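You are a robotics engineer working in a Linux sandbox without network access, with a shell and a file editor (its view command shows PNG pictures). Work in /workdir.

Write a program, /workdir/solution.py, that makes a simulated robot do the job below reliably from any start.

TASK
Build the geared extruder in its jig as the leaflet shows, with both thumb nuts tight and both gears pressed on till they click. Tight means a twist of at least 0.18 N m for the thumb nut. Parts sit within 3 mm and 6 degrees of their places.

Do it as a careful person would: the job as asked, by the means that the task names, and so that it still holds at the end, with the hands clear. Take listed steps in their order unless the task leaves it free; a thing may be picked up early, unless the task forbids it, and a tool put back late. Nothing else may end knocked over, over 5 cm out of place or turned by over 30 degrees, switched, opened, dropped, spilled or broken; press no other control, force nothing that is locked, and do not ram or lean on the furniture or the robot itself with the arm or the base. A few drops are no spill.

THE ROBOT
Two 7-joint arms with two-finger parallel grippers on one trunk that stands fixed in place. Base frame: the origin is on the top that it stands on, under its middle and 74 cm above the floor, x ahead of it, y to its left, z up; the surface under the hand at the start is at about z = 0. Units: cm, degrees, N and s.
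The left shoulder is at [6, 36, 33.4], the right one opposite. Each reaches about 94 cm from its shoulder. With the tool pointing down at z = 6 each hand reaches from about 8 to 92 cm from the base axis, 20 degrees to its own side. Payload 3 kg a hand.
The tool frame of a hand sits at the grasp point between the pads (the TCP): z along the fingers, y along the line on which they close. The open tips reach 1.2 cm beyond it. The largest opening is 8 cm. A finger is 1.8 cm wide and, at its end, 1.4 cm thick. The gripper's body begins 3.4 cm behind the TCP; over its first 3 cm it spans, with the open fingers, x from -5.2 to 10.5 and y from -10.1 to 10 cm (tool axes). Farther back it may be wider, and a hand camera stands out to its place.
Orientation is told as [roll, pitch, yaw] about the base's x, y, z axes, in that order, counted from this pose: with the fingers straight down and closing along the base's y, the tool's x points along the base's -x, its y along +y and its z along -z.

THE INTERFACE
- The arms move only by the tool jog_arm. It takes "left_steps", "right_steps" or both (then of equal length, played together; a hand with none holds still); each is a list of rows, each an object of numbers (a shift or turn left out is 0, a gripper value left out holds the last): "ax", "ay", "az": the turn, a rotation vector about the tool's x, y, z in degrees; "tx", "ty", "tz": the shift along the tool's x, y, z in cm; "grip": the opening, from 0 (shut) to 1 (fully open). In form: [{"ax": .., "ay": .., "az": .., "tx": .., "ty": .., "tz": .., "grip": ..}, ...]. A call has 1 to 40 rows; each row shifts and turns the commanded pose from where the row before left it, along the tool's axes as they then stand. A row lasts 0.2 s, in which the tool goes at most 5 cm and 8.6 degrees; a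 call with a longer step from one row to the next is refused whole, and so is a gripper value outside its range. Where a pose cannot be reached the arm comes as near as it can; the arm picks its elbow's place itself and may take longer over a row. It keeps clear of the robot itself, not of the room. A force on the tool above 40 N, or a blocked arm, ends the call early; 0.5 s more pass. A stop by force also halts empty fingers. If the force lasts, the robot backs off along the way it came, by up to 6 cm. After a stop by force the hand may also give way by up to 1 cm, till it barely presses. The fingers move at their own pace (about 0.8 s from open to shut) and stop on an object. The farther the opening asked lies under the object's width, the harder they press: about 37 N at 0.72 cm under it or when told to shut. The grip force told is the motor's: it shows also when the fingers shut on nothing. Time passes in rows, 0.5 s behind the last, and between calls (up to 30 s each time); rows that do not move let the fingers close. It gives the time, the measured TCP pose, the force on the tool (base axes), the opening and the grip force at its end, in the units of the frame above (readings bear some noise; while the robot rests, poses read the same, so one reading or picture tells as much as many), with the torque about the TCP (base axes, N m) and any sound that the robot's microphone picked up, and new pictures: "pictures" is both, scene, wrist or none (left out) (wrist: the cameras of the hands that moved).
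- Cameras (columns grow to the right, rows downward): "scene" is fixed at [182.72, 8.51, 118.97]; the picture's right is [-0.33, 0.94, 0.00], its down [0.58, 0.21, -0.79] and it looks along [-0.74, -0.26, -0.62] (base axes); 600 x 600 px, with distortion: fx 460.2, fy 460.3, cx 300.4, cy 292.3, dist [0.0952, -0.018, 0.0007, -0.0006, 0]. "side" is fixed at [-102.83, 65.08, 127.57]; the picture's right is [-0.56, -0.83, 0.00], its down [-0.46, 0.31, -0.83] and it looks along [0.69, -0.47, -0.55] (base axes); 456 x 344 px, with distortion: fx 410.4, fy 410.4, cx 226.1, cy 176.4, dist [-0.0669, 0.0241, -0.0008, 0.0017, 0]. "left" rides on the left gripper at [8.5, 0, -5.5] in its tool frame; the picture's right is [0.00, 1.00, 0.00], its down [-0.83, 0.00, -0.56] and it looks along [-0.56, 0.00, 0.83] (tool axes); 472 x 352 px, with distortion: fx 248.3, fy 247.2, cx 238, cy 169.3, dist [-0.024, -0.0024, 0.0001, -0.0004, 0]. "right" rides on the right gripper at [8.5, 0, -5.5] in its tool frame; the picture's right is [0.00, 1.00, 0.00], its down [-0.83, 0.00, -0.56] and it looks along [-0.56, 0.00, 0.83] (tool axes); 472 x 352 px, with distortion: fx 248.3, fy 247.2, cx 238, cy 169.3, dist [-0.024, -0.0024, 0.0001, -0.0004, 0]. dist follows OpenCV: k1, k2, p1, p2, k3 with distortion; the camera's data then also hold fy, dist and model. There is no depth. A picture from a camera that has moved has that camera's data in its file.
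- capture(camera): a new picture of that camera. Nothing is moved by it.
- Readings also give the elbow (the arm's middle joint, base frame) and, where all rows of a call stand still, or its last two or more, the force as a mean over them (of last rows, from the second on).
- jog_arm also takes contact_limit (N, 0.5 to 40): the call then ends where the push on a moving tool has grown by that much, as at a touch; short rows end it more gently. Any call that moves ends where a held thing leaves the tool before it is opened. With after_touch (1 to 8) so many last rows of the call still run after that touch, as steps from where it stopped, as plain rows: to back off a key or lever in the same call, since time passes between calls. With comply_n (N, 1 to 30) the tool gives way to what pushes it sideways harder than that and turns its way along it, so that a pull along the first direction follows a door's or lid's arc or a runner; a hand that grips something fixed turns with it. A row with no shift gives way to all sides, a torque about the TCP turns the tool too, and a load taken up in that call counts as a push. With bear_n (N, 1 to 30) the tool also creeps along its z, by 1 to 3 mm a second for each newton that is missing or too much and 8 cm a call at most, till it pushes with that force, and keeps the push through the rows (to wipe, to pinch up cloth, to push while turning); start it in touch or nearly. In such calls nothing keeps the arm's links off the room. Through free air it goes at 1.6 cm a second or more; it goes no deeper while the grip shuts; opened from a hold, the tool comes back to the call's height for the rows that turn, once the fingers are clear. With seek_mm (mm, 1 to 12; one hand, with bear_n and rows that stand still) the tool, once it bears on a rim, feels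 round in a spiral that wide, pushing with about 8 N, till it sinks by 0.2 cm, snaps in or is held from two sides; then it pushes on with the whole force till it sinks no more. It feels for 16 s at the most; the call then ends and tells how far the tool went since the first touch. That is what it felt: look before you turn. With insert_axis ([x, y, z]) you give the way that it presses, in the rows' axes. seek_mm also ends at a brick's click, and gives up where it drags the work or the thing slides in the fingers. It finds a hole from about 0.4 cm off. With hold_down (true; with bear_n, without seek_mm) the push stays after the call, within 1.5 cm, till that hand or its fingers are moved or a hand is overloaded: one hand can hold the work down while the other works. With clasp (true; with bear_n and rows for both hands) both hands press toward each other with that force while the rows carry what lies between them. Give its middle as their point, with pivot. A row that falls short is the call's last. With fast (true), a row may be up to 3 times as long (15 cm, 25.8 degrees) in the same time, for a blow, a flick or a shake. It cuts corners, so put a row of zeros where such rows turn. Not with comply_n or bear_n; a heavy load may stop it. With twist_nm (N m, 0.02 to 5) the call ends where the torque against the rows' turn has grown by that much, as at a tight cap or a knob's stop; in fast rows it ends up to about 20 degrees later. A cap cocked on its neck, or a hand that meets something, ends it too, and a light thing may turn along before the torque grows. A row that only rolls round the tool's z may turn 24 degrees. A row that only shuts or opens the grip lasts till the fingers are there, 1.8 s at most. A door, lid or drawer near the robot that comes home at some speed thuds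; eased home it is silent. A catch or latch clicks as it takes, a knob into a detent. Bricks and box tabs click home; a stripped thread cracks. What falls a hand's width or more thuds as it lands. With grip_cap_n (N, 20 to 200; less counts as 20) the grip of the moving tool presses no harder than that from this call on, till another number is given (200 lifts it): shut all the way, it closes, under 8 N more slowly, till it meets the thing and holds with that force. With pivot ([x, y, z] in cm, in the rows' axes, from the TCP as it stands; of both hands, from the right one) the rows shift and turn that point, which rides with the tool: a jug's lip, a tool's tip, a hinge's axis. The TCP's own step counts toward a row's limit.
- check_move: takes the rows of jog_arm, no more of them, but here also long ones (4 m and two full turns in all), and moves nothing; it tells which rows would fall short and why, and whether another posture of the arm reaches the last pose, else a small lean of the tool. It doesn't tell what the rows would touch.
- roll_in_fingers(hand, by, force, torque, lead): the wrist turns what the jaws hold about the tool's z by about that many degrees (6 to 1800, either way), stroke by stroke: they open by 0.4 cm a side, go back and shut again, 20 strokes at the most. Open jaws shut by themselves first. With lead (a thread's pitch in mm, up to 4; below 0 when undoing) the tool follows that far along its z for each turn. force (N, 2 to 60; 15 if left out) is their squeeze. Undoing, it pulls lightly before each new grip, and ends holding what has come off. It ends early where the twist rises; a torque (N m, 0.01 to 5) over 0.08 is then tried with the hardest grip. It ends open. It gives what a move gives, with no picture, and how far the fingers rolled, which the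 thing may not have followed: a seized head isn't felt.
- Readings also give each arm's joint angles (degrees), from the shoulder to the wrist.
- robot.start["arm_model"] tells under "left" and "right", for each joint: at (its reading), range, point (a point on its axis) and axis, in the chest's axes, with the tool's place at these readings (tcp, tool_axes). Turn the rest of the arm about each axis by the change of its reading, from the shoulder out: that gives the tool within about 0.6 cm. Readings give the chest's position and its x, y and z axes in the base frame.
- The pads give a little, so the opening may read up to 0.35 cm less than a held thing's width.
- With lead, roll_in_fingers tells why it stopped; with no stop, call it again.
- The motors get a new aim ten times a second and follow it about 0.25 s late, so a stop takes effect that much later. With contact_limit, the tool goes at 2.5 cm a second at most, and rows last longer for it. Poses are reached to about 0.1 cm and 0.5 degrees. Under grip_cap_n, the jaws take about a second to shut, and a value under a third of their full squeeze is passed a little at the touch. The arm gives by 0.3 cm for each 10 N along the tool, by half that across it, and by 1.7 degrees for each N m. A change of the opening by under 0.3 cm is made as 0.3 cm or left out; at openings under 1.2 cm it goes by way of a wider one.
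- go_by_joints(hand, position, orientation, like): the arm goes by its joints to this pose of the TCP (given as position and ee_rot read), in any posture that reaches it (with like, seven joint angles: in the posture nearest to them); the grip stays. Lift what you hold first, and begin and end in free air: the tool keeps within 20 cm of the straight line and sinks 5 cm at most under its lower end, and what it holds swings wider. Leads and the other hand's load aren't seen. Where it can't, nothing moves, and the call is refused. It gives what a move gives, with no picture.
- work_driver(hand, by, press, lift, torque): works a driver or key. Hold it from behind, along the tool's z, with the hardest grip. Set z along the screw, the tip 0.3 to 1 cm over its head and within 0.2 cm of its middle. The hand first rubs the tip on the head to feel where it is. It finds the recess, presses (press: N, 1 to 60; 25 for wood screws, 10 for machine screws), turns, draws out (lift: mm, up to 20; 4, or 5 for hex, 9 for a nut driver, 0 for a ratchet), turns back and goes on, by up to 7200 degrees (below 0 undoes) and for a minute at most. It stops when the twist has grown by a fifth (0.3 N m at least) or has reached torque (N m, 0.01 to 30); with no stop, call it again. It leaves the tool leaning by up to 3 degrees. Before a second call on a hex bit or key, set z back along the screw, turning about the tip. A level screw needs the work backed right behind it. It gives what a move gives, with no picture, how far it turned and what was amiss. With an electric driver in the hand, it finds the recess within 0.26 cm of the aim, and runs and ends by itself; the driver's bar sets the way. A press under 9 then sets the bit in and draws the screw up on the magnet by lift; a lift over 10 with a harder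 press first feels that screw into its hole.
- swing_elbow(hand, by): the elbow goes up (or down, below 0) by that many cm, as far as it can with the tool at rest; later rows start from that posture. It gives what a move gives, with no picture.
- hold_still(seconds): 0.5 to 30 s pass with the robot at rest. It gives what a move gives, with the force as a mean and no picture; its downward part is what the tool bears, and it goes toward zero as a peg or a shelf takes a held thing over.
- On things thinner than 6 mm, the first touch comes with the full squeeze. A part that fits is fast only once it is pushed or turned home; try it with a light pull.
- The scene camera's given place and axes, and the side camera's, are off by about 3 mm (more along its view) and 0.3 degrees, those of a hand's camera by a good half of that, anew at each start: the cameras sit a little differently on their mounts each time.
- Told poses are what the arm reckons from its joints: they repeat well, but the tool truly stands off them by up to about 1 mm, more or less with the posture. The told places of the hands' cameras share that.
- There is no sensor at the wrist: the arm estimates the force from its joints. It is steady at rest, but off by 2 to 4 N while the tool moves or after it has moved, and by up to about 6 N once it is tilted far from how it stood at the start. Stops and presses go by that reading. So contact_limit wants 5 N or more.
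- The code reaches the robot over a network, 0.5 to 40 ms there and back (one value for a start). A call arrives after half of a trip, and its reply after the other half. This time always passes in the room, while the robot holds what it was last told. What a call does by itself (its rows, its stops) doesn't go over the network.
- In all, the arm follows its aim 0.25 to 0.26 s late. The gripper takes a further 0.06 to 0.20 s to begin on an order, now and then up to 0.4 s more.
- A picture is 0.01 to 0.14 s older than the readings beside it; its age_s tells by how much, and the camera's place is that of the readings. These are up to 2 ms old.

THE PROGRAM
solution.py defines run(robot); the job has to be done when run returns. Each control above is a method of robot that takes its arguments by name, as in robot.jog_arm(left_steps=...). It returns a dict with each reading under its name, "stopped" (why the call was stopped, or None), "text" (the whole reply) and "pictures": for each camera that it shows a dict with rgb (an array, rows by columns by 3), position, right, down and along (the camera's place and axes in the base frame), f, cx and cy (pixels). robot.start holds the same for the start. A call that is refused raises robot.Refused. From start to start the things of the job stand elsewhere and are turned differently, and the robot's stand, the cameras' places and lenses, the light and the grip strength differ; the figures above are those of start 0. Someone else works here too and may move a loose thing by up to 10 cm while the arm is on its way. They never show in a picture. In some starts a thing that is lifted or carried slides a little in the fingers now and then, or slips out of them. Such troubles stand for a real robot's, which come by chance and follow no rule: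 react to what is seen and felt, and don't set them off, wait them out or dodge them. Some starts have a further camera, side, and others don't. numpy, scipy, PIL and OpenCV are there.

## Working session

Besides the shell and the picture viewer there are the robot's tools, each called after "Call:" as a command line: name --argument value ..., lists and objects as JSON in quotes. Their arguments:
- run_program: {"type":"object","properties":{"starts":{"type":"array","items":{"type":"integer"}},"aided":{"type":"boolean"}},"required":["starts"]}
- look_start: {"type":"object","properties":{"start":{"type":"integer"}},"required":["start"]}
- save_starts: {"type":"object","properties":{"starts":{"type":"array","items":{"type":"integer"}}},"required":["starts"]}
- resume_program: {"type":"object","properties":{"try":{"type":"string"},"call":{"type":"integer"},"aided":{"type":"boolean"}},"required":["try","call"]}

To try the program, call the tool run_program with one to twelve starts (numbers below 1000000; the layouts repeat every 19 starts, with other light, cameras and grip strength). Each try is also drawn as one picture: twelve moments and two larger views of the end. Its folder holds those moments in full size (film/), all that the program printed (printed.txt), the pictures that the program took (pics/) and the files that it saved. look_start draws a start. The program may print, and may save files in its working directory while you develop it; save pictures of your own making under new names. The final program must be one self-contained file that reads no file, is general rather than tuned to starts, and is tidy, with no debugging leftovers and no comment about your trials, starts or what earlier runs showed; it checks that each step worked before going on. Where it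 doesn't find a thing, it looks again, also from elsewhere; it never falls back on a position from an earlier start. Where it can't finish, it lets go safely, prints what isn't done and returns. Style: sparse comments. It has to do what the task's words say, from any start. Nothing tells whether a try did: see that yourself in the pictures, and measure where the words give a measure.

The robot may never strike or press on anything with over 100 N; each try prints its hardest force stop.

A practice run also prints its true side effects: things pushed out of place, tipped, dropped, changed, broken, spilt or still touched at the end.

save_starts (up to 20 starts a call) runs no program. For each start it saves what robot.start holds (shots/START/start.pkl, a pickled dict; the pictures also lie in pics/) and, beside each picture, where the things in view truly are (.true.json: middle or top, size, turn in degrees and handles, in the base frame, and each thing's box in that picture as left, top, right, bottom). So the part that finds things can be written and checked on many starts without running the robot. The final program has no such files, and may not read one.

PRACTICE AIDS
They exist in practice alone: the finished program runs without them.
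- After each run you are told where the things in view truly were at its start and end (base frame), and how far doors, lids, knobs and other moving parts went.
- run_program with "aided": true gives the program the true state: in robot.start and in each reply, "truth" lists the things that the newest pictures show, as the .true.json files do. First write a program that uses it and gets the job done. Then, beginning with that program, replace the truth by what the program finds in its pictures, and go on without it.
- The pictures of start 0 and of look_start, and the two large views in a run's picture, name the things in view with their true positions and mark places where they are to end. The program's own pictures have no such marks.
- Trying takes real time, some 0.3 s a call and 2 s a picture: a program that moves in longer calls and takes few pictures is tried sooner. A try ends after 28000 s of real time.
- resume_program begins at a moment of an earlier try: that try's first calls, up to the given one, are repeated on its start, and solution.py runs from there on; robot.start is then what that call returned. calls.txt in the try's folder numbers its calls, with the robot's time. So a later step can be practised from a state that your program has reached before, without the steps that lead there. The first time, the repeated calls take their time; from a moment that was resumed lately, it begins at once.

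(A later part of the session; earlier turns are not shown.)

```bash
cd /workdir && cat dev/p3_vision.py dev/p4_world.py
```

```text
# ---------------------------------------------------------------- vision

WOOD = np.array([190.0, 150.0, 97.0], np.float32)
BINS = 8


def ramp(x, zero, one):
    return np.clip((x - zero) / (one - zero), 0, 1)


def wood_colour(rgb):
    image = cv2.blur(rgb, (3, 3)).astype(np.float32)
    r, g, b = image.transpose(2, 0, 1)
    wood = (r > 1.08 * g) & (r < 1.7 * g) & (b < 0.85 * g) & (b > 0.4 * g) & (r > 1.5 * b) & (g > 0.7 * np.median(g))
    return np.median(image[wood], 0) if wood.mean() > 0.03 else None


def camera_of(picture):
    u, _, vt = np.linalg.svd(np.c_[picture["right"], picture["down"], picture["along"]])
    return pose(picture["position"], u @ vt)


class View:
    """A wrist picture, white-balanced on the board's wood."""

    def __init__(self, picture, tool, gap, mount, wood):
        self.T = tool @ mount
        self.tool, self.fingers = tool, Body(None, tool, finger_shape(gap))
        self.focal = np.array([picture["f"], picture.get("fy", picture["f"])])
        self.centre = np.array([picture["cx"], picture["cy"]]) - 0.5
        self.lens = np.asarray(picture.get("dist", np.zeros(5)), float)
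        self.image = cv2.GaussianBlur(picture["rgb"].astype(np.float32) * (WOOD / wood), (0, 0), 0.65)
        self.size = np.array(self.image.shape[1::-1])
        gx, gy = (cv2.Scharr(self.image, -1, *d) / 16 for d in ((1, 0), (0, 1)))
        self.noise = float(np.median(norm(gx)))
        slopes = np.array([norm(gx * x + gy * y) for x, y in circle(1, 2 * BINS)[:BINS].tolist()])
        excess = (slopes - np.roll(slopes, BINS // 2, 0) - self.noise).clip(0)
        self.edges = excess / (excess + 10)

    def _distort(self, xy):
        k1, k2, p1, p2, k3 = self.lens
        x, y = xy[..., 0], xy[..., 1]
        r = x * x + y * y
        g = 1 + r * (k1 + r * (k2 + r * k3))
        return np.stack([x * g + 2 * p1 * x * y + p2 * (r + 2 * x * x), y * g + p1 * (r + 2 * y * y) + 2 * p2 * x * y], -1)

    def project(self, points):
        c = (points - self.T[:3, 3]) @ self.T[:3, :3]
        return self._distort((c[..., :2] / c[..., 2:].clip(0.5)).clip(-1.8, 1.8)) * self.focal + self.centre

    def depth(self, points):
        return (points - self.T[:3, 3]) @ self.T[:3, 2]

    def rays(self, pixels):
        seen = xy = (pixels - self.centre) / self.focal
        for _ in range(3):
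            xy = xy + seen - self._distort(xy)
        return xy @ self.T[:3, :2].T + self.T[:3, 2]

    def on_level(self, pixel, z):
        ray = self.rays(pixel)
        return self.T[:3, 3] + ray * (z - self.T[2, 3]) / min(ray[2], -0.05)

    def shows(self, pixels, margin=4):
        return ((pixels >= margin) & (pixels < self.size - 1 - margin)).all(-1)

    def at(self, image, pixels):
        x, y = np.moveaxis(np.rint(pixels).astype(int).clip(0, self.size - 1), -1, 0)
        return image[y, x]

    def tint(self, colour):
        """How much each pixel has the colour, from 0 to 1."""
        r, g, b = self.image.transpose(2, 0, 1) + 4
        warm, blue = r / g, b / g
        if colour == "red":
            return ramp(warm, 1.35, 1.65) * ramp(blue, 0.6, 0.72)
        if colour == "orange":
            return ramp(warm, 1.45, 1.75) * ramp(blue, 0.9, 0.78)
        if colour == "green":
            return ramp(warm, 0.98, 0.82) * ramp(blue, 1.05, 0.9)
        if colour == "black":
            return ramp(r, 135, 100) * np.maximum(ramp(blue, 0.66, 0.78), ramp(r, 70, 50)) * ramp(blue, 1.5, 1.3)
        if colour == "grey":
            return ramp(blue, 0.69, 0.76) * ramp(warm, 1.23, 1.16)
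        yellow = ramp(blue, 0.58, 0.46) * ramp(warm, 0.9, 1.05) * ramp(warm, 1.95, 1.7)
        return cv2.morphologyEx(yellow, cv2.MORPH_CLOSE, disc(3)) if colour == "coil" else yellow

    def depth_map(self, bodies, box=None):
        """The depth at which the fingers or the bodies block each pixel."""
        box = np.array([[0, 0], self.size]) if box is None else box
        nearest = np.full(self.size[::-1], 1e3, np.float32)
        for body in [self.fingers, *bodies]:
            eye = apply(inv(body.T), self.T[:3, 3])
            for solid in body.shape.solids:
                corners = apply(body.T, solid[2])
                pixels = self.project(corners) if self.depth(corners).min() > 0.5 else box
                x0, y0 = np.maximum(pixels.min(0) - 3, box[0]).astype(int)
                x1, y1 = np.minimum(pixels.max(0) + 4, box[1]).astype(int)
                if x0 < x1 and y0 < y1:
                    rays = self.rays(np.stack(np.meshgrid(np.arange(x0, x1), np.arange(y0, y1)), -1))
                    hit = body.shape.cast(eye, rays @ body.T[:3, :3], solid)[..., 0]
                    nearest[y0:y1, x0:x1] = np.minimum(nearest[y0:y1, x0:x1], hit)
        return cv2.erode(nearest, disc(2))

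    def blobs(self, colour, z, least, most, known=()):
        """Where patches of the colour, of an area in this range, lie at height z."""
        mask = (self.tint(colour) > 0.5) & (cv2.erode(self.depth_map(known), disc(4)) > 999)
        _, _, stats, centres = cv2.connectedComponentsWithStats(mask.astype(np.uint8))
        found = []
        for count, centre in zip(stats[1:, 4], centres[1:]):
            if count >= 12 and self.shows(centre, 5):
                p = self.on_level(centre, z)
                if least < count * (self.depth(p) / self.focal[0]) ** 2 < most:
                    found.append(p)
        return found

    def nearest_edges(self, image, pixels, normals, reach):
        """The offset to the likeliest edge along each normal, and the trust in it."""
        steps = np.arange(-reach - 1, reach + 1.01, 0.5)
        profile = 0
        for side in (-1, 0, 1):
            grid = (pixels + side * normals[:, ::-1] * [1, -1])[:, None] + steps[:, None] * normals[:, None]
            profile = profile + np.atleast_3d(cv2.remap(image, grid.astype(np.float32), None, cv2.INTER_CUBIC)) / 3
        slope = norm(profile[:, 2:] - profile[:, :-2])
        steps, inner = steps[2:-2], slope[:, 1:-1]
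        peak = (inner >= slope[:, 2:]) & (inner > slope[:, :-2])
        best = (peak * inner / (inner + 30) * np.exp(-0.5 * (steps / (0.7 * reach)) ** 2)).argmax(1)
        rows = np.arange(len(best))
        before, top, after = (slope[rows, best + i] for i in range(3))
        offset = steps[best] + 0.25 * ((before - after) / np.minimum(before - 2 * top + after, -1e-6)).clip(-1, 1)
        return offset, peak[rows, best] * ramp(top, 1.5 * self.noise + 1, 1.5 * self.noise + 9)


def disc(radius):
    return cv2.getStructuringElement(cv2.MORPH_ELLIPSE, (2 * radius + 1,) * 2)


def lattice(reach, step):
    axes = [np.arange(-round(r / step), round(r / step) + 1) * step for r in reach]
    return np.stack(np.meshgrid(*axes), -1).reshape(-1, 3)


def thinned(array, most):
    return array[::len(array) // most + 1]


class Sight:
    """One kind of part near one place in one view, behind whatever else is known to be there."""

    def __init__(self, view, kind, place, others, slack=2.0):
        self.view, self.kind, self.shape = view, kind, kind.shape
        radius = 1.5 * (kind.shape.radius() + slack) * view.focal[0] / max(view.depth(place), 3)
        box = (view.project(place) + [[-radius], [radius]]).clip(0, view.size)
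        self.blocked = view.depth_map(others, box)
        self.tint = view.tint(kind.colour) if any(kind.shape.tinted) else None

    def _clear(self, pixels, depth):
        return self.view.shows(pixels) & (0.98 * depth < self.view.at(self.blocked, pixels))

    def edges(self, T, most=2000):
        """The edge points in sight, their pixels and their normals in the picture."""
        eye = apply(inv(T), self.view.T[:3, 3])
        points, tangents = (thinned(a, most) for a in self.shape.edges_from(eye))
        world = apply(T, points)
        pixels = self.view.project(world)
        along = self.view.project(apply(T, points + 0.01 * tangents)) - pixels
        normals = unit(along)[:, ::-1] * [1, -1]
        seen = self._clear(pixels, self.view.depth(world)) & ~self.shape.hides(points, eye)
        if self.kind.colour == "coil":
            rays = self.view.rays(np.stack([pixels + normals, pixels - normals])) @ T[:3, :3]
            seen &= np.isinf(self.shape.cast(eye, rays).min(-1)).any(0)
        return world[seen], pixels[seen], normals[seen]

    def _patches(self, T):
        """Pixels that should have the part's colour, and pixels round it that should not."""
        corners = self.view.project(apply(T, self.shape.corners))
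        step = max(1.0, np.sqrt(np.prod(np.ptp(corners, axis=0) + 1)) / 22)
        low, high = corners.min(0) - 2 * step, corners.max(0) + 3 * step
        pixels = np.stack(np.meshgrid(*(np.arange(a, b, step) for a, b in zip(low, high))), -1)
        hits = self.shape.cast(apply(inv(T), self.view.T[:3, 3]), self.view.rays(pixels) @ T[:3, :3])
        depth = hits.min(-1)
        solid = np.isfinite(depth)
        inside = solid & np.array(self.shape.tinted)[hits.argmin(-1)]
        around = (cv2.dilate(inside.astype(np.uint8), disc(2)) > 0) & ~inside
        clear = self._clear(pixels, np.where(solid, depth, self.view.depth(apply(T, self.shape.corners)).min()))
        return pixels[inside & clear], pixels[around & clear]

    def scores(self, T, shifts=np.zeros((1, 3))):
        """How well the picture bears out the pose under each shift (0 to 1), and the weight of that."""
        view = self.view
        _, pixels, normals = self.edges(T, 300)
        if len(pixels) < 12:
            return np.zeros(len(shifts)), 0.0
        middle = apply(T, self.shape.middle())
        moves = np.rint(view.project(middle + shifts) - view.project(middle))
        _, first, back = np.unique(moves @ [1, 4096], return_index=True, return_inverse=True)
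        moves = moves[first][:, None]
        bins = np.rint(np.arctan2(normals[:, 1], normals[:, 0]) * BINS / np.pi).astype(int) % BINS
        x, y = np.moveaxis(np.rint(pixels + moves).astype(int).clip(0, view.size - 1), -1, 0)
        score = view.edges[bins, y, x].mean(1)
        if self.tint is not None:
            inside, around = self._patches(T)
            if min(len(inside), len(around)) > 3:
                means = [view.at(self.tint, thinned(p, 120) + moves).mean(1) for p in (inside, around)]
                share = 0.45 * min(1.0, len(inside) / 60)
                score = (1 - share) * score + share * (means[0] - means[1])
        return score[back], len(pixels)


def match(sights, T, shifts=np.zeros((1, 3))):
    """The best of the shifted poses, with its score."""
    scores, weights = zip(*(s.scores(T, shifts) for s in sights))
    total = np.dot(weights, scores) / (sum(weights) + 5) - 0.002 * norm(shifts)
    return total.max(), shifted(T, shifts[total.argmax()])


def turned(shape, T, R):
    """The pose with the same middle and the orientation R."""
    return pose(apply(T, shape.middle()) - R @ shape.middle(), R)


def climb(sights, T, axes, free, turns=(16, 8, 4)):
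    """Improves a pose by turns about the axes and by shifts along the free directions."""
    shape = sights[0].shape
    for turn in turns:
        step = 0.04 + 0.008 * turn
        shifts = lattice([4 * step * (i < len(free)) for i in range(3)], step)[:, :len(free)] @ np.array(free)
        for _ in range(5):
            options = [np.eye(3)] + [rot(axis * turn * side) for axis in axes for side in (1, -1)]
            results = [match(sights, turned(shape, T, R @ T[:3, :3]), shifts) for R in options]
            best = int(np.argmax([r[0] - 0.003 * (i > 0) for i, r in enumerate(results)]))
            score, T = results[best]
            if best == 0:
                break
    return score, T


def edge_equations(sight, T, reach):
    """Offsets of the picture's edges from the model's, their weights and their change with a shift of each point."""
    view = sight.view
    world, pixels, normals = sight.edges(T)
    if len(world) < 8:
        return np.zeros((0, 3)), np.zeros(0), np.zeros(0), np.zeros((0, 3))
    image = cv2.GaussianBlur(sight.tint, (0, 0), 1) * 100 if sight.kind.colour == "coil" else view.image
    offset, trust = view.nearest_edges(image, pixels, normals, reach)
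    slope = np.stack([np.sum((view.project(world + 1e-3 * e) - pixels) * normals, 1) for e in np.eye(3)], 1) / 1e-3
    return world, offset, trust / (1 + (offset / (0.4 * reach)) ** 2) ** 2, slope


def refine(sights, T, prior=None, spread=(1, 1, 1, 10, 10, 10), axes=np.eye(3), reaches=(3, 3, 2, 2, 1.5, 1.5)):
    """Fits a pose to the edges, drawn to a prior with this spread along and about the axes.

    The arm's small errors are allowed for in all views but the last, which the result agrees with."""
    shape = sights[0].shape
    prior = T if prior is None else prior
    drift = np.zeros((len(sights), 3))
    stiffness = 1 / np.r_[spread, np.full(drift.size - 3, 0.03), np.full(3, 0.003)] ** 2
    for reach in reaches:
        middle = apply(T, shape.middle())
        away = np.r_[(middle - apply(prior, shape.middle())) @ axes, rotvec(T @ inv(prior)) @ axes, drift.ravel()]
        H, b = np.diag(stiffness), -stiffness * away
        for i, sight in enumerate(sights):
            world, offset, weight, slope = edge_equations(sight, shifted(T, drift[i]), reach)
            J = np.zeros((len(world), len(b)))
            J[:, :6] = np.c_[slope @ axes, np.radians(np.cross(world - middle, slope)) @ axes]
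            J[:, 6 + 3 * i:9 + 3 * i] = slope
            H += J.T @ (J * weight[:, None])
            b += J.T @ (weight * offset)
        step = np.linalg.solve(H, b)
        T = shifted(turned(shape, T, rot(axes @ step[3:6]) @ T[:3, :3]), axes @ step[:3])
        drift += step[6:].reshape(-1, 3)
    return T


def calibrate(views, T, mount):
    """Fits the camera's place on the hand together with the frame's pose, from views all round it."""
    sights = [Sight(view, FRAME, T[:3, 3], []) for view in views]
    stiffness = 1 / np.r_[[1, 1, 0.01, 0.01, 0.01, 5], [0.3] * 3, [0.3] * 3, [0.02] * 3 * len(views)] ** 2
    offsets = [match([sight], T, lattice((1.5, 1.5, 0), 0.06))[1][:3, 3] - T[:3, 3] for sight in sights]
    total = np.r_[np.zeros(12), np.ravel(offsets)]
    for reach in (4, 4, 3, 3, 2, 2, 1.5, 1.5):
        total[:6] = 0, 0, T[2, 3] - BOARD, *rotvec(swing(EZ, T[:3, 2]))
        H, b = np.diag(stiffness), -stiffness * total
        for i, sight in enumerate(sights):
            camera = sight.view.T = sight.view.tool @ mount
            own = slice(12 + 3 * i, 15 + 3 * i)
            world, offset, weight, slope = edge_equations(sight, shifted(T, total[own]), reach)
            J = np.zeros((len(world), len(b)))
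            J[:, :6] = np.c_[slope, np.radians(np.cross(world - T[:3, 3], slope))]
            J[:, 6:9] = -slope @ camera[:3, :3]
            J[:, 9:12] = -np.radians(np.cross(world - camera[:3, 3], slope)) @ camera[:3, :3]
            J[:, own] = slope
            H += J.T @ (J * weight[:, None])
            b += J.T @ (weight * offset)
        step = np.linalg.solve(H, b)
        total += step
        T = pose(T[:3, 3] + step[:3], rot(step[3:6]) @ T[:3, :3])
        mount = mount @ pose(step[6:9], rot(step[9:12]))
    return T, mount


# ---------------------------------------------------------------- what is where

WANTED = (COVER, WHEEL, IDLER, GUIDE, BEARING, BEARING, SHAFT, PINION, SPRING, NUT, NUT, MOTOR)
HOLDERS = {BEARING: [(22.5, -9, 0.8), (28, -9, 0.8)], SHAFT: [(16.5, -9, 0.18)], COVER: [(0, -15, 1.0)]}
PATCHES = {WHEEL: (8, 70), IDLER: (2.5, 20), GUIDE: (0.5, 6), BEARING: (0.5, 4), SHAFT: (0.3, 2.5), PINION: (1.5, 9),
           SPRING: (0.6, 5), COVER: (15, 120), MOTOR: (0.5, 35), NUT: (1.5, 14)}


def find_frame(view):
    """The frame's pose and the score for it: it is the large grey thing on the wood."""
    found = []
    for place in view.blobs("grey", BOARD + DECK, 50, 220):
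        sights = [Sight(view, FRAME, place, [])]
        shifts = lattice((3.5, 3.5, 0), 0.25)
        tries = [match(sights, pose([*place[:2], BOARD], R), shifts) for R in FRAME.upright]
        found += [climb(sights, T, [EZ], [EX, EY], (2, 1)) for _, T in sorted(tries, key=lambda t: -t[0])[:4]]
    return best_of(found)


class Relief:
    """The height of whatever stands on the table, as it is and widened by each of the margins."""
    CELL, CORNER, SIZE = 0.1, np.array([-10, -50]), np.array([1150, 900])
    MARGINS = (0, 1, 2, 4, 10)

    def __init__(self, bodies):
        heights = np.zeros(self.SIZE, np.float32)
        for radius, top in ((4.5, 6), (2.5, 99)):  # the robot's camera pole
            cv2.circle(heights, self.cell(np.zeros(2))[::-1].tolist(), int(radius / self.CELL), top, -1)
        for body in bodies:
            for solid in body.shape.solids:
                corners = apply(body.T, solid[2])
                (x0, y0), (x1, y1) = self.cell(corners.min(0)), self.cell(corners.max(0)) + 1
                eye = np.r_[corners.mean(0)[:2], 1e4]
                x, y = np.mgrid[x0:x1, y0:y1] * self.CELL
                rays = np.stack([x + self.CORNER[0], y + self.CORNER[1], 0 * x], -1) - eye
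                hit = body.shape.cast(apply(inv(body.T), eye), rays @ body.T[:3, :3], solid)[..., 0]
                heights[x0:x1, y0:y1] = np.maximum(heights[x0:x1, y0:y1], eye[2] * (1 - hit))
        self.maps = [heights]
        for more in np.diff(self.MARGINS):
            self.maps.append(cv2.dilate(self.maps[-1], disc(more)))

    def cell(self, points):
        return np.rint((points[..., :2] - self.CORNER) / self.CELL).astype(int).clip(0, self.SIZE - 1)

    def lifts(self, points):
        """For each margin, how far each set of points has to be raised to be clear."""
        x, y = np.moveaxis(self.cell(points), -1, 0)
        return np.array([(heights[x, y] - points[..., 2]).max(-1) for heights in self.maps])


class World:
    def __init__(self, kit):
        self.frame, self.board = Body(FRAME, kit), Body(KIT_BOARD, kit)
        self.leaflet = Body(LEAFLET, kit @ pose((0, -27, -0.4)))
        self.parts = []

    def bodies(self, *but):
        return [b for b in [self.frame, self.board, self.leaflet] + self.parts if b not in but]

    def relief(self, *but):
        return Relief(self.bodies(*but))

    def loose(self, kind=None):
        return [p for p in self.parts if p.seat is None and kind in (None, p.kind)]

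    def move_kit(self, T):
        self.frame.T = T
        for part in self.parts:
            if part.seat is not None:
                part.T = T @ part.seat

    def beyond_board(self, place):
        x, y, _ = apply(inv(self.board.T), place)
        return max(abs(x) - 34, abs(y + 7.5) - 17)

    @staticmethod
    def resting(kind, place, R, ground):
        """The part with its middle over this place, lying on the ground."""
        T = pose(place - R @ kind.shape.middle(), R)
        return shifted(T, EZ * (ground - apply(T, kind.shape.corners)[:, 2].min()))

    def sights(self, views, kind, place, *but):
        opaque = [b for b in self.bodies(*but) if b.kind is not COVER]
        return [Sight(v, kind, place, opaque) for v in views if v.shows(v.project(place)) and v.depth(place) > 3]

    def fit_furniture(self, views):
        sights = [Sight(v, KIT_BOARD, self.board.middle(), [self.frame]) for v in views]
        self.board.T = refine(sights, self.board.T, spread=(0.3, 0.3, 0.02, 0.01, 0.01, 1), reaches=(4, 3, 2, 2))
        sights = [Sight(v, LEAFLET, self.leaflet.middle(), []) for v in views]
        for reach, step in ((8, 0.4), (2, 0.2)):
            shifts = lattice((reach, reach / 2, 0), step) @ self.board.T[:3, :3].T
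            yaws = np.arange(-4, 4.1) * reach / 8
            self.leaflet.T = best_of(match(sights, self.leaflet.T @ pose(yaw=a), shifts) for a in yaws)[1]
        self.leaflet.T = refine(sights, self.leaflet.T, spread=(3, 3, 0.02, 0.02, 0.02, 3), reaches=(9, 7, 5, 4, 3, 2))

    def track(self, body, views, reach=0.3, turn=0.1):
        """Follows a small sideways shift of a body; gives the score and the pose."""
        sights = self.sights(views, body.kind, body.middle(), body)
        if not sights:
            return 0.0, body.T
        _, T = match(sights, body.T, lattice((reach, reach, 0), 0.05))
        T = refine(sights, T, body.T, (reach / 6, reach / 6, 0.001, 0.005, 0.005, turn), reaches=(3, 2, 2, 1.5))
        return match(sights, T)[0], T

    def follow_frame(self, views):
        score, T = self.track(self.frame, views)
        if score > FRAME.sure:
            self.move_kit(T)

    def seeds(self, kind, views, but):
        known = [b for b in self.bodies(self.board, but) if b.kind is not COVER]
        places = []
        for view in views:
            for place in view.blobs(kind.colour, BOARD + 0.9, *PATCHES[kind], known):
                if self.beyond_board(place) < 22 and all(norm(place - p) > 1 for p in places):
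                    places.append(place)
        return places

    def spot(self, kind, views, but=None, fallen=False):
        """The likeliest pose of a part of this kind that is not yet known, with its score."""
        others = [p.middle() for p in self.parts if p is not but and p.kind is kind]
        best = 0.0, None
        for holder in HOLDERS.get(kind, ()):
            T = self.board.T @ pose(holder)
            place = apply(T, kind.shape.middle())
            sights = self.sights(views, kind, place, but)
            if sights and all(norm(place - p) > 2 for p in others):
                best = best_of([best, match(sights, T, lattice((0.3, 0.3, 0), 0.06))])
        if best[0] > kind.sure:
            return best
        reach = 3.0 if kind is MOTOR else 0.8 + 0.25 * kind.shape.radius()
        relief = self.relief(but)
        for place in self.seeds(kind, views, but):
            nearest = sorted(views, key=lambda v: norm(v.project(place) - v.centre))[:3]
            sights = self.sights(nearest, kind, place, but)
            shifts = lattice((reach, reach, 0.45 * (len(sights) > 1)), 0.15)
            ground = BOARD * (self.beyond_board(place) < 0)
            turns = kind.upright + kind.fallen * fallen
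            tries = [match(sights, self.resting(kind, place, R, ground), shifts) for R in turns]
            for score, T in sorted(tries, key=lambda t: -t[0])[:2]:
                if score > 0.6 * max(best[0], kind.sure):
                    score, T = climb(sights, T, [EX, EY, EZ], [EX, EY, EZ][:1 + min(len(sights), 2)], (14, 7))
                    if all(norm(apply(T, kind.shape.middle()) - p) > 2 for p in others):
                        unsupported = abs(relief.lifts(apply(T, kind.shape.wire))[0])
                        best = best_of([best, (score * ramp(unsupported, 2.5, 0.7), T)])
        return best

    def examine(self, part, views):
        """The part's pose in close views, with the score for it; level unless it clearly leans."""
        kind, place = part.kind, part.middle()
        sights = self.sights(views, kind, place, part)
        if not sights:
            return 0.0, part.T
        shifts = lattice((0.8, 0.8, 0.3), 0.1)
        guesses = [part.T] + [turned(kind.shape, part.T, R) for R in kind.upright + kind.fallen]
        tries = sorted((match(sights, T, shifts) for T in guesses), key=lambda t: -t[0])
        fits = [refine(sights, climb(sights, T, [EX, EY, EZ], [EX, EY, EZ], (12, 5))[1]) for _, T in tries[:3]]
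        score, T = best_of((match(sights, T)[0], T) for T in fits)
        lying = [(T @ S)[:3, :3] @ rest.T @ EZ for S in kind.alike for rest in kind.rests]
        flat = turned(kind.shape, T, swing(max(lying, key=lambda up: up[2]), EZ) @ T[:3, :3])
        flat = refine(sights, flat, spread=(1, 1, 1, 0.01, 0.01, 10))
        flat_score = match(sights, flat)[0]
        lean = norm(rotvec(flat @ inv(T))[:2])
        return (flat_score, flat) if lean < 4 or flat_score > score - 0.02 else (score, T)
```

```bash
cd /workdir && cat dev/p5_arm.py dev/p6_plan.py
```

```text
# ---------------------------------------------------------------- the arms

CAMERA = np.array([8.5, 0, -5.5])
GAZE = np.array([-0.56, 0, 0.83])
ROW = ("tx", "ty", "tz", "ax", "ay", "az")
UPPER_ARM, FOREARM = 32.7, 39.3
OPEN = 8.0
TOUCH = 6.0


class Mishap(Exception):
    """Something did not work, and can be tried again."""


def tool_axes(yaw, pitch=0.0):
    return rot(EZ * yaw) @ rot(EY * pitch) @ DOWN


def camera_pose(place, R):
    return pose(np.asarray(place, float) - R @ CAMERA, R)


def surface(x0, x1, y0, y1, z0, z1, step):
    """Points on the sides of a box in the tool's axes, and on its face toward the finger tips."""
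    x, y, z = np.meshgrid(*(np.linspace(a, b, 2 + int((b - a) / step)) for a, b in ((x0, x1), (y0, y1), (z0, z1))))
    return np.stack([x, y, z], -1)[(x == x0) | (x == x1) | (y == y0) | (y == y1) | (z == z1)]


PALM = np.concatenate([surface(-2, 2, -10.2, 10.2, -3.6, -3.4, 0.9), surface(-3, 3, -10.3, 10.3, -9, -5, 2),
                       surface(-5.2, -2.9, -2, 2, -6, -4.3, 0.9), surface(7.2, 10.7, -2, 2, -8, -4.7, 0.9),
                       surface(-6, 7, -6, 6, -20, -10, 3)])


@lru_cache(None)
def finger_points(width, gap):
    """Points on the room that the fingers take between these openings."""
    x, share, z = surface(-1, 1, 0, 2, -2.7, 1.2, 0.36).T
    back = ramp(z, 1.2, -2.2)
    y = width / 2 + share / 2 * ((gap - width) / 2 + 1.45 + 1.2 * back)
    half = np.c_[x * (0.87 + 0.18 * back), y, z]
    return np.r_[half, half * [1, -1, 1]]


def eased(n):
    """Shares of a way for about n rows that start and end gently."""
    rows = np.arange(int(np.ceil(n)) + 3 if n > 1 else 1 + int(3 * n))
    speed = np.minimum(np.minimum(rows + 1, rows[::-1] + 0.5), 3)
    return np.cumsum(speed) / speed.sum()


class Arm:
    def __init__(self, robot, side):
        self.robot, self.side = robot, side
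        self.sign = 1 if side == "left" else -1
        self.shoulder = np.array([6, 36 * self.sign, 33.4])
        self.home = pose((50, 44 * self.sign, 34), DOWN)
        self.calibrated, self.woods = False, []
        self.load = self.held = None  # the part in the fingers, and its pose in the tool's axes
        self.read(robot.start)
        self.mount = inv(self.T) @ camera_of(robot.start["pictures"][side])

    def read(self, reply):
        position, angles, self.gap = (reply[f"{self.side}_{k}"] for k in ("position", "ee_rot", "finger_gap"))
        self.T = pose(position, Rotation.from_euler("xyz", angles, degrees=True).as_matrix() @ DOWN)
        self.force, self.torque = (np.array(reply[f"{self.side}_{k}"]) for k in ("ft_force", "wrist_torque"))
        self.elbow, self.joints = reply[f"{self.side}_elbow"], reply[f"{self.side}_joint angles"]
        if self.load:
            self.load.T = self.T @ self.held
        return reply

    def _wrist(self, tools):
        """The wrist's middle, and the direction from it to the hand's axis."""
        along = tools[..., :3, 2]
        out = tools[..., :3, 3] - 20.7 * along - self.shoulder
        across = unit(out - along * np.sum(out * along, -1)[..., None])
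        return self.shoulder + out - 8.8 * across, across

    def twist(self, tools):
        """The last joint's angle from the middle of its range."""
        x, y = (np.sum(self._wrist(tools)[1] * tools[..., :3, i], -1) for i in (0, 1))
        return wrap(np.degrees(np.arctan2(-y, -x)) + 45 * self.sign)

    def bend(self, tools):
        """How far the hand is bent inward and sideways from the forearm's line, with the elbow up."""
        out = self._wrist(tools)[0] - self.shoulder
        stretch, ahead = norm(out), unit(out * (1, 1, 0))
        corner = np.arccos(np.clip((stretch ** 2 + FOREARM ** 2 - UPPER_ARM ** 2) / (2 * stretch * FOREARM), -1, 1))
        forearm = np.degrees(np.arccos(-out[..., 2] / stretch) - corner) - 12
        along = tools[..., :3, 2]
        hand = np.degrees(np.arctan2(np.sum(along * ahead, -1), -along[..., 2]))
        return forearm - hand, np.degrees(np.arcsin(np.abs(np.cross(ahead, along)[..., 2]).clip(0, 1)))

    def strain(self, tools):
        """A cost that grows toward the limits of the arm, and is infinite beyond them."""
        stretch, twist = norm(self._wrist(tools)[0] - self.shoulder), np.abs(self.twist(tools))
        inward, sideways = self.bend(tools)
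        cost = ramp(stretch, 68, 71) + ramp(twist, 120, 150) + twist / 500 + 1.5 * ramp(inward, 10, -15)
        steady = (inward > -15) & (sideways < np.maximum(1.5, 1.3 * (inward - 5)))
        return np.where((stretch < 71) & (stretch > 24) & (twist < 150) & steady, cost, np.inf)

    def wrist_points(self, tools):
        wrist, across = self._wrist(tools)
        axis = np.cross(tools[:, :3, 2], across)
        grid = product(np.arange(-6, 12.1, 2), np.arange(-5, 5.1, 2))
        return np.stack([wrist + a * axis + b * across - 5.5 * EZ for a, b in grid], 1)

    def lifts(self, relief, tools, width, gap):
        """For each margin, how far the hand has to be raised from each pose to be clear."""
        bulk = np.concatenate([apply_each(tools, PALM), self.wrist_points(tools)], 1)
        return np.maximum(relief.lifts(apply_each(tools, finger_points(width, gap))), relief.lifts(bulk)[[3, 3, 3, 4, 4]])

    def way(self, start, end, stride=3.5):
        """Poses along a way that curves round the shoulder, on which the hand turns as its last joint allows."""
        ends = []
        for T in (start, end):
            x, y, z = T[:3, 3] - self.shoulder
            bearing = np.degrees(np.arctan2(y, x))
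            R = rot(-EZ * bearing) @ T[:3, :3]
            lean, about = swing(-EZ, R[:, 2]), self.twist(T) - 45 * self.sign
            ends.append(np.r_[np.hypot(x, y), z, bearing, about + wrap(yaw_of(lean.T @ R @ DOWN) - about), rotvec(lean)])
        change, most = ends[1] - ends[0], np.abs(ends).max(0)
        sweep = np.radians(abs(change[2]))
        length = norm(np.r_[change[:2], most[0] * sweep])
        angle = abs(change[2] + change[3]) + norm(change[4:]) + norm(most[4:]) * sweep
        return [pose(self.shoulder, yaw=bearing) @ pose((out, 0, z), rot(lean) @ tool_axes(yaw))
                for out, z, bearing, yaw, *lean in ends[0] + eased(max(length / stride, angle / 8))[:, None] * change]

    def raise_elbow(self):
        """Puts the elbow up again if it has wandered to a side."""
        out = unit(self._wrist(self.T)[0] - self.shoulder)
        if angle_between(np.cross(out, EZ), np.cross(out, self.elbow - self.shoulder)) > 22:
            self.read(self.robot.swing_elbow(hand=self.side, by=30))

    def jog(self, rows, **options):
        return self.read(self.robot.jog_arm(**{f"{self.side}_steps": rows}, **options))

    def follow(self, poses, **options):
        steps = [inv(a) @ b for a, b in zip([self.T] + poses, poses)]
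        rows = [dict(zip(ROW, np.r_[step[:3, 3], rotvec(step)].tolist())) for step in steps]
        for first in range(0, len(rows), 40):
            reply = self.jog(rows[first:first + 40], **options)
            if reply["stopped"]:
                break
        return reply

    def move(self, T, stride=3.5, **options):
        return self.follow(self.way(self.T, T, stride), **options)

    def feel(self, T, stride=0.4):
        """Moves slowly; tells whether it touched something on the way."""
        return bool(self.move(T, stride, contact_limit=TOUCH)["stopped"])

    def off(self, T):
        return norm(self.T[:3, 3] - T[:3, 3]) + 0.03 * norm(rotvec(inv(self.T) @ T))

    def settle(self, T, within=0.07):
        """Goes slowly to a pose and trims what the joints' friction leaves; tells whether it got there."""
        touched = self.off(T) > 0.2 and self.feel(T)
        for _ in range(3):
            if not touched and self.off(T) > within:
                touched = self.feel(blend(self.T, T, 0.7))
        return not touched

    def grip(self, gap):
        return self.jog([{"grip": float(np.clip(gap / OPEN, 0, 1))}, {}])

    def look(self):
        picture = self.jog([{}], pictures="wrist")["pictures"][self.side]
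        wood = wood_colour(picture["rgb"])
        if wood is not None:
            self.woods.append(wood)
        return View(picture, self.T, self.gap, self.mount, np.median(self.woods, 0) if self.woods else WOOD)


# ---------------------------------------------------------------- grasps

Plan = namedtuple("Plan", "cost arm index width gap pick relabel")
ROLLS = (0, -12, 12)  # the jaws square up a part that they meet this much askew


@lru_cache(None)
def grasps_of(kind):
    """The tool's poses in the part's axes, with the width and the cost of each."""
    found = []
    for middle, closing, width, half, cost in kind.grips:
        face = middle + lattice((1, 1, 1), 1 / 3) * half
        hand = np.r_[finger_points(width + 0.3, width + 0.3), PALM[PALM[:, 2] > -5]]
        options = []
        for side, angle in product((1, -1), range(0, 360, 15)):
            R = rot(closing * angle) @ np.c_[np.cross(EZ, closing * side), closing * side, -EZ]
            for beyond, aside in product((-0.2, 0, 0.2, 0.4, 0.6, 0.85), (0, 0.3, -0.3, 0.6, -0.6)):
                G = pose(middle + R @ [aside, 0, beyond - 1.2], R)
                x, _, z = apply(inv(G), face).T
                covered = ramp(np.maximum(abs(x), abs(z - 0.35)), 0.95, 0.6).mean()
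                if covered > 0.15 and kind.shape.distance(apply(G, hand)).min() > 0.05:
                    options.append((G, covered, cost + 0.5 * abs(aside)))
        most = max(covered for _, covered, _ in options)
        found += [(G, width, extra + 0.8 * (most / covered - 1)) for G, covered, extra in options]
    return [np.array(column) for column in zip(*found)]


def lean_of(tools):
    return np.degrees(np.arccos(np.clip(-tools[..., 2, 2], -1, 1)))


def crowding(lifts):
    """A cost for a hand that comes near things, infinite where it would touch them."""
    return np.where(lifts[1] < 0, np.array([1, 0.5, 1, 0.6, 0.3]) @ ramp(lifts, -0.12, 0.2), np.inf)


def plan_pick(part, grasps, widths, costs, arm, relief, shunned):
    """The cheapest of these grasps by which the arm can take the part, other than as it failed before."""
    starts = np.array([part.T @ S for S in part.kind.alike])
    rolls = np.array([pose(EZ * 0.7, rot(EX * a)) @ pose(-EZ * 0.7) for a in ROLLS])
    picks = ((starts @ grasps[:, None])[:, :, None] @ rolls).reshape(len(grasps), -1, 4, 4)
    bounds = costs[:, None] + arm.strain(picks) + np.tile(np.abs(ROLLS) / 8, len(starts))
    bounds += np.where(lean_of(picks) < 62, 0.02 * lean_of(picks), np.inf)
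    for T in shunned:
        bounds += 1.0 * (np.abs(picks - T)[..., :3, :3].max((-1, -2)) < 0.4)
    best = Plan(np.inf, *[None] * 6)
    for i in np.argsort(bounds.min(1)):
        for slack, extra in ((1.4, 0), (0.7, 0.5)):
            hopeful = np.flatnonzero(bounds[i] + extra < best.cost)
            if len(hopeful):
                gap = min(widths[i] + slack, OPEN)
                totals = bounds[i, hopeful] + extra + crowding(arm.lifts(relief, picks[i, hopeful], widths[i], gap))
                if totals.min() < best.cost:
                    j = hopeful[totals.argmin()]
                    S = part.kind.alike[j // len(ROLLS)]
                    best = Plan(totals.min(), arm, i, widths[i], gap, picks[i, j], S)
    return best


def plan_rests(kind, goals, worth, arm, relief):
    """For each grasp, the cost of setting the part down in the best of these poses, and that pose."""
    grasps, widths, costs = grasps_of(kind)
    puts = goals @ grasps[:, None]
    totals = worth + arm.strain(puts) + np.where(lean_of(puts) < 62, 0.01 * lean_of(puts), np.inf)
    for i in np.flatnonzero(np.isfinite(totals).any(1)):
        few = np.argsort(totals[i])[:4]
        checked = totals[i, few] + crowding(arm.lifts(relief, puts[i, few], widths[i], widths[i] + 1))
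        totals[i] = np.inf
        totals[i, few] = checked
    return costs + totals.min(1), goals[totals.argmin(1)]
```

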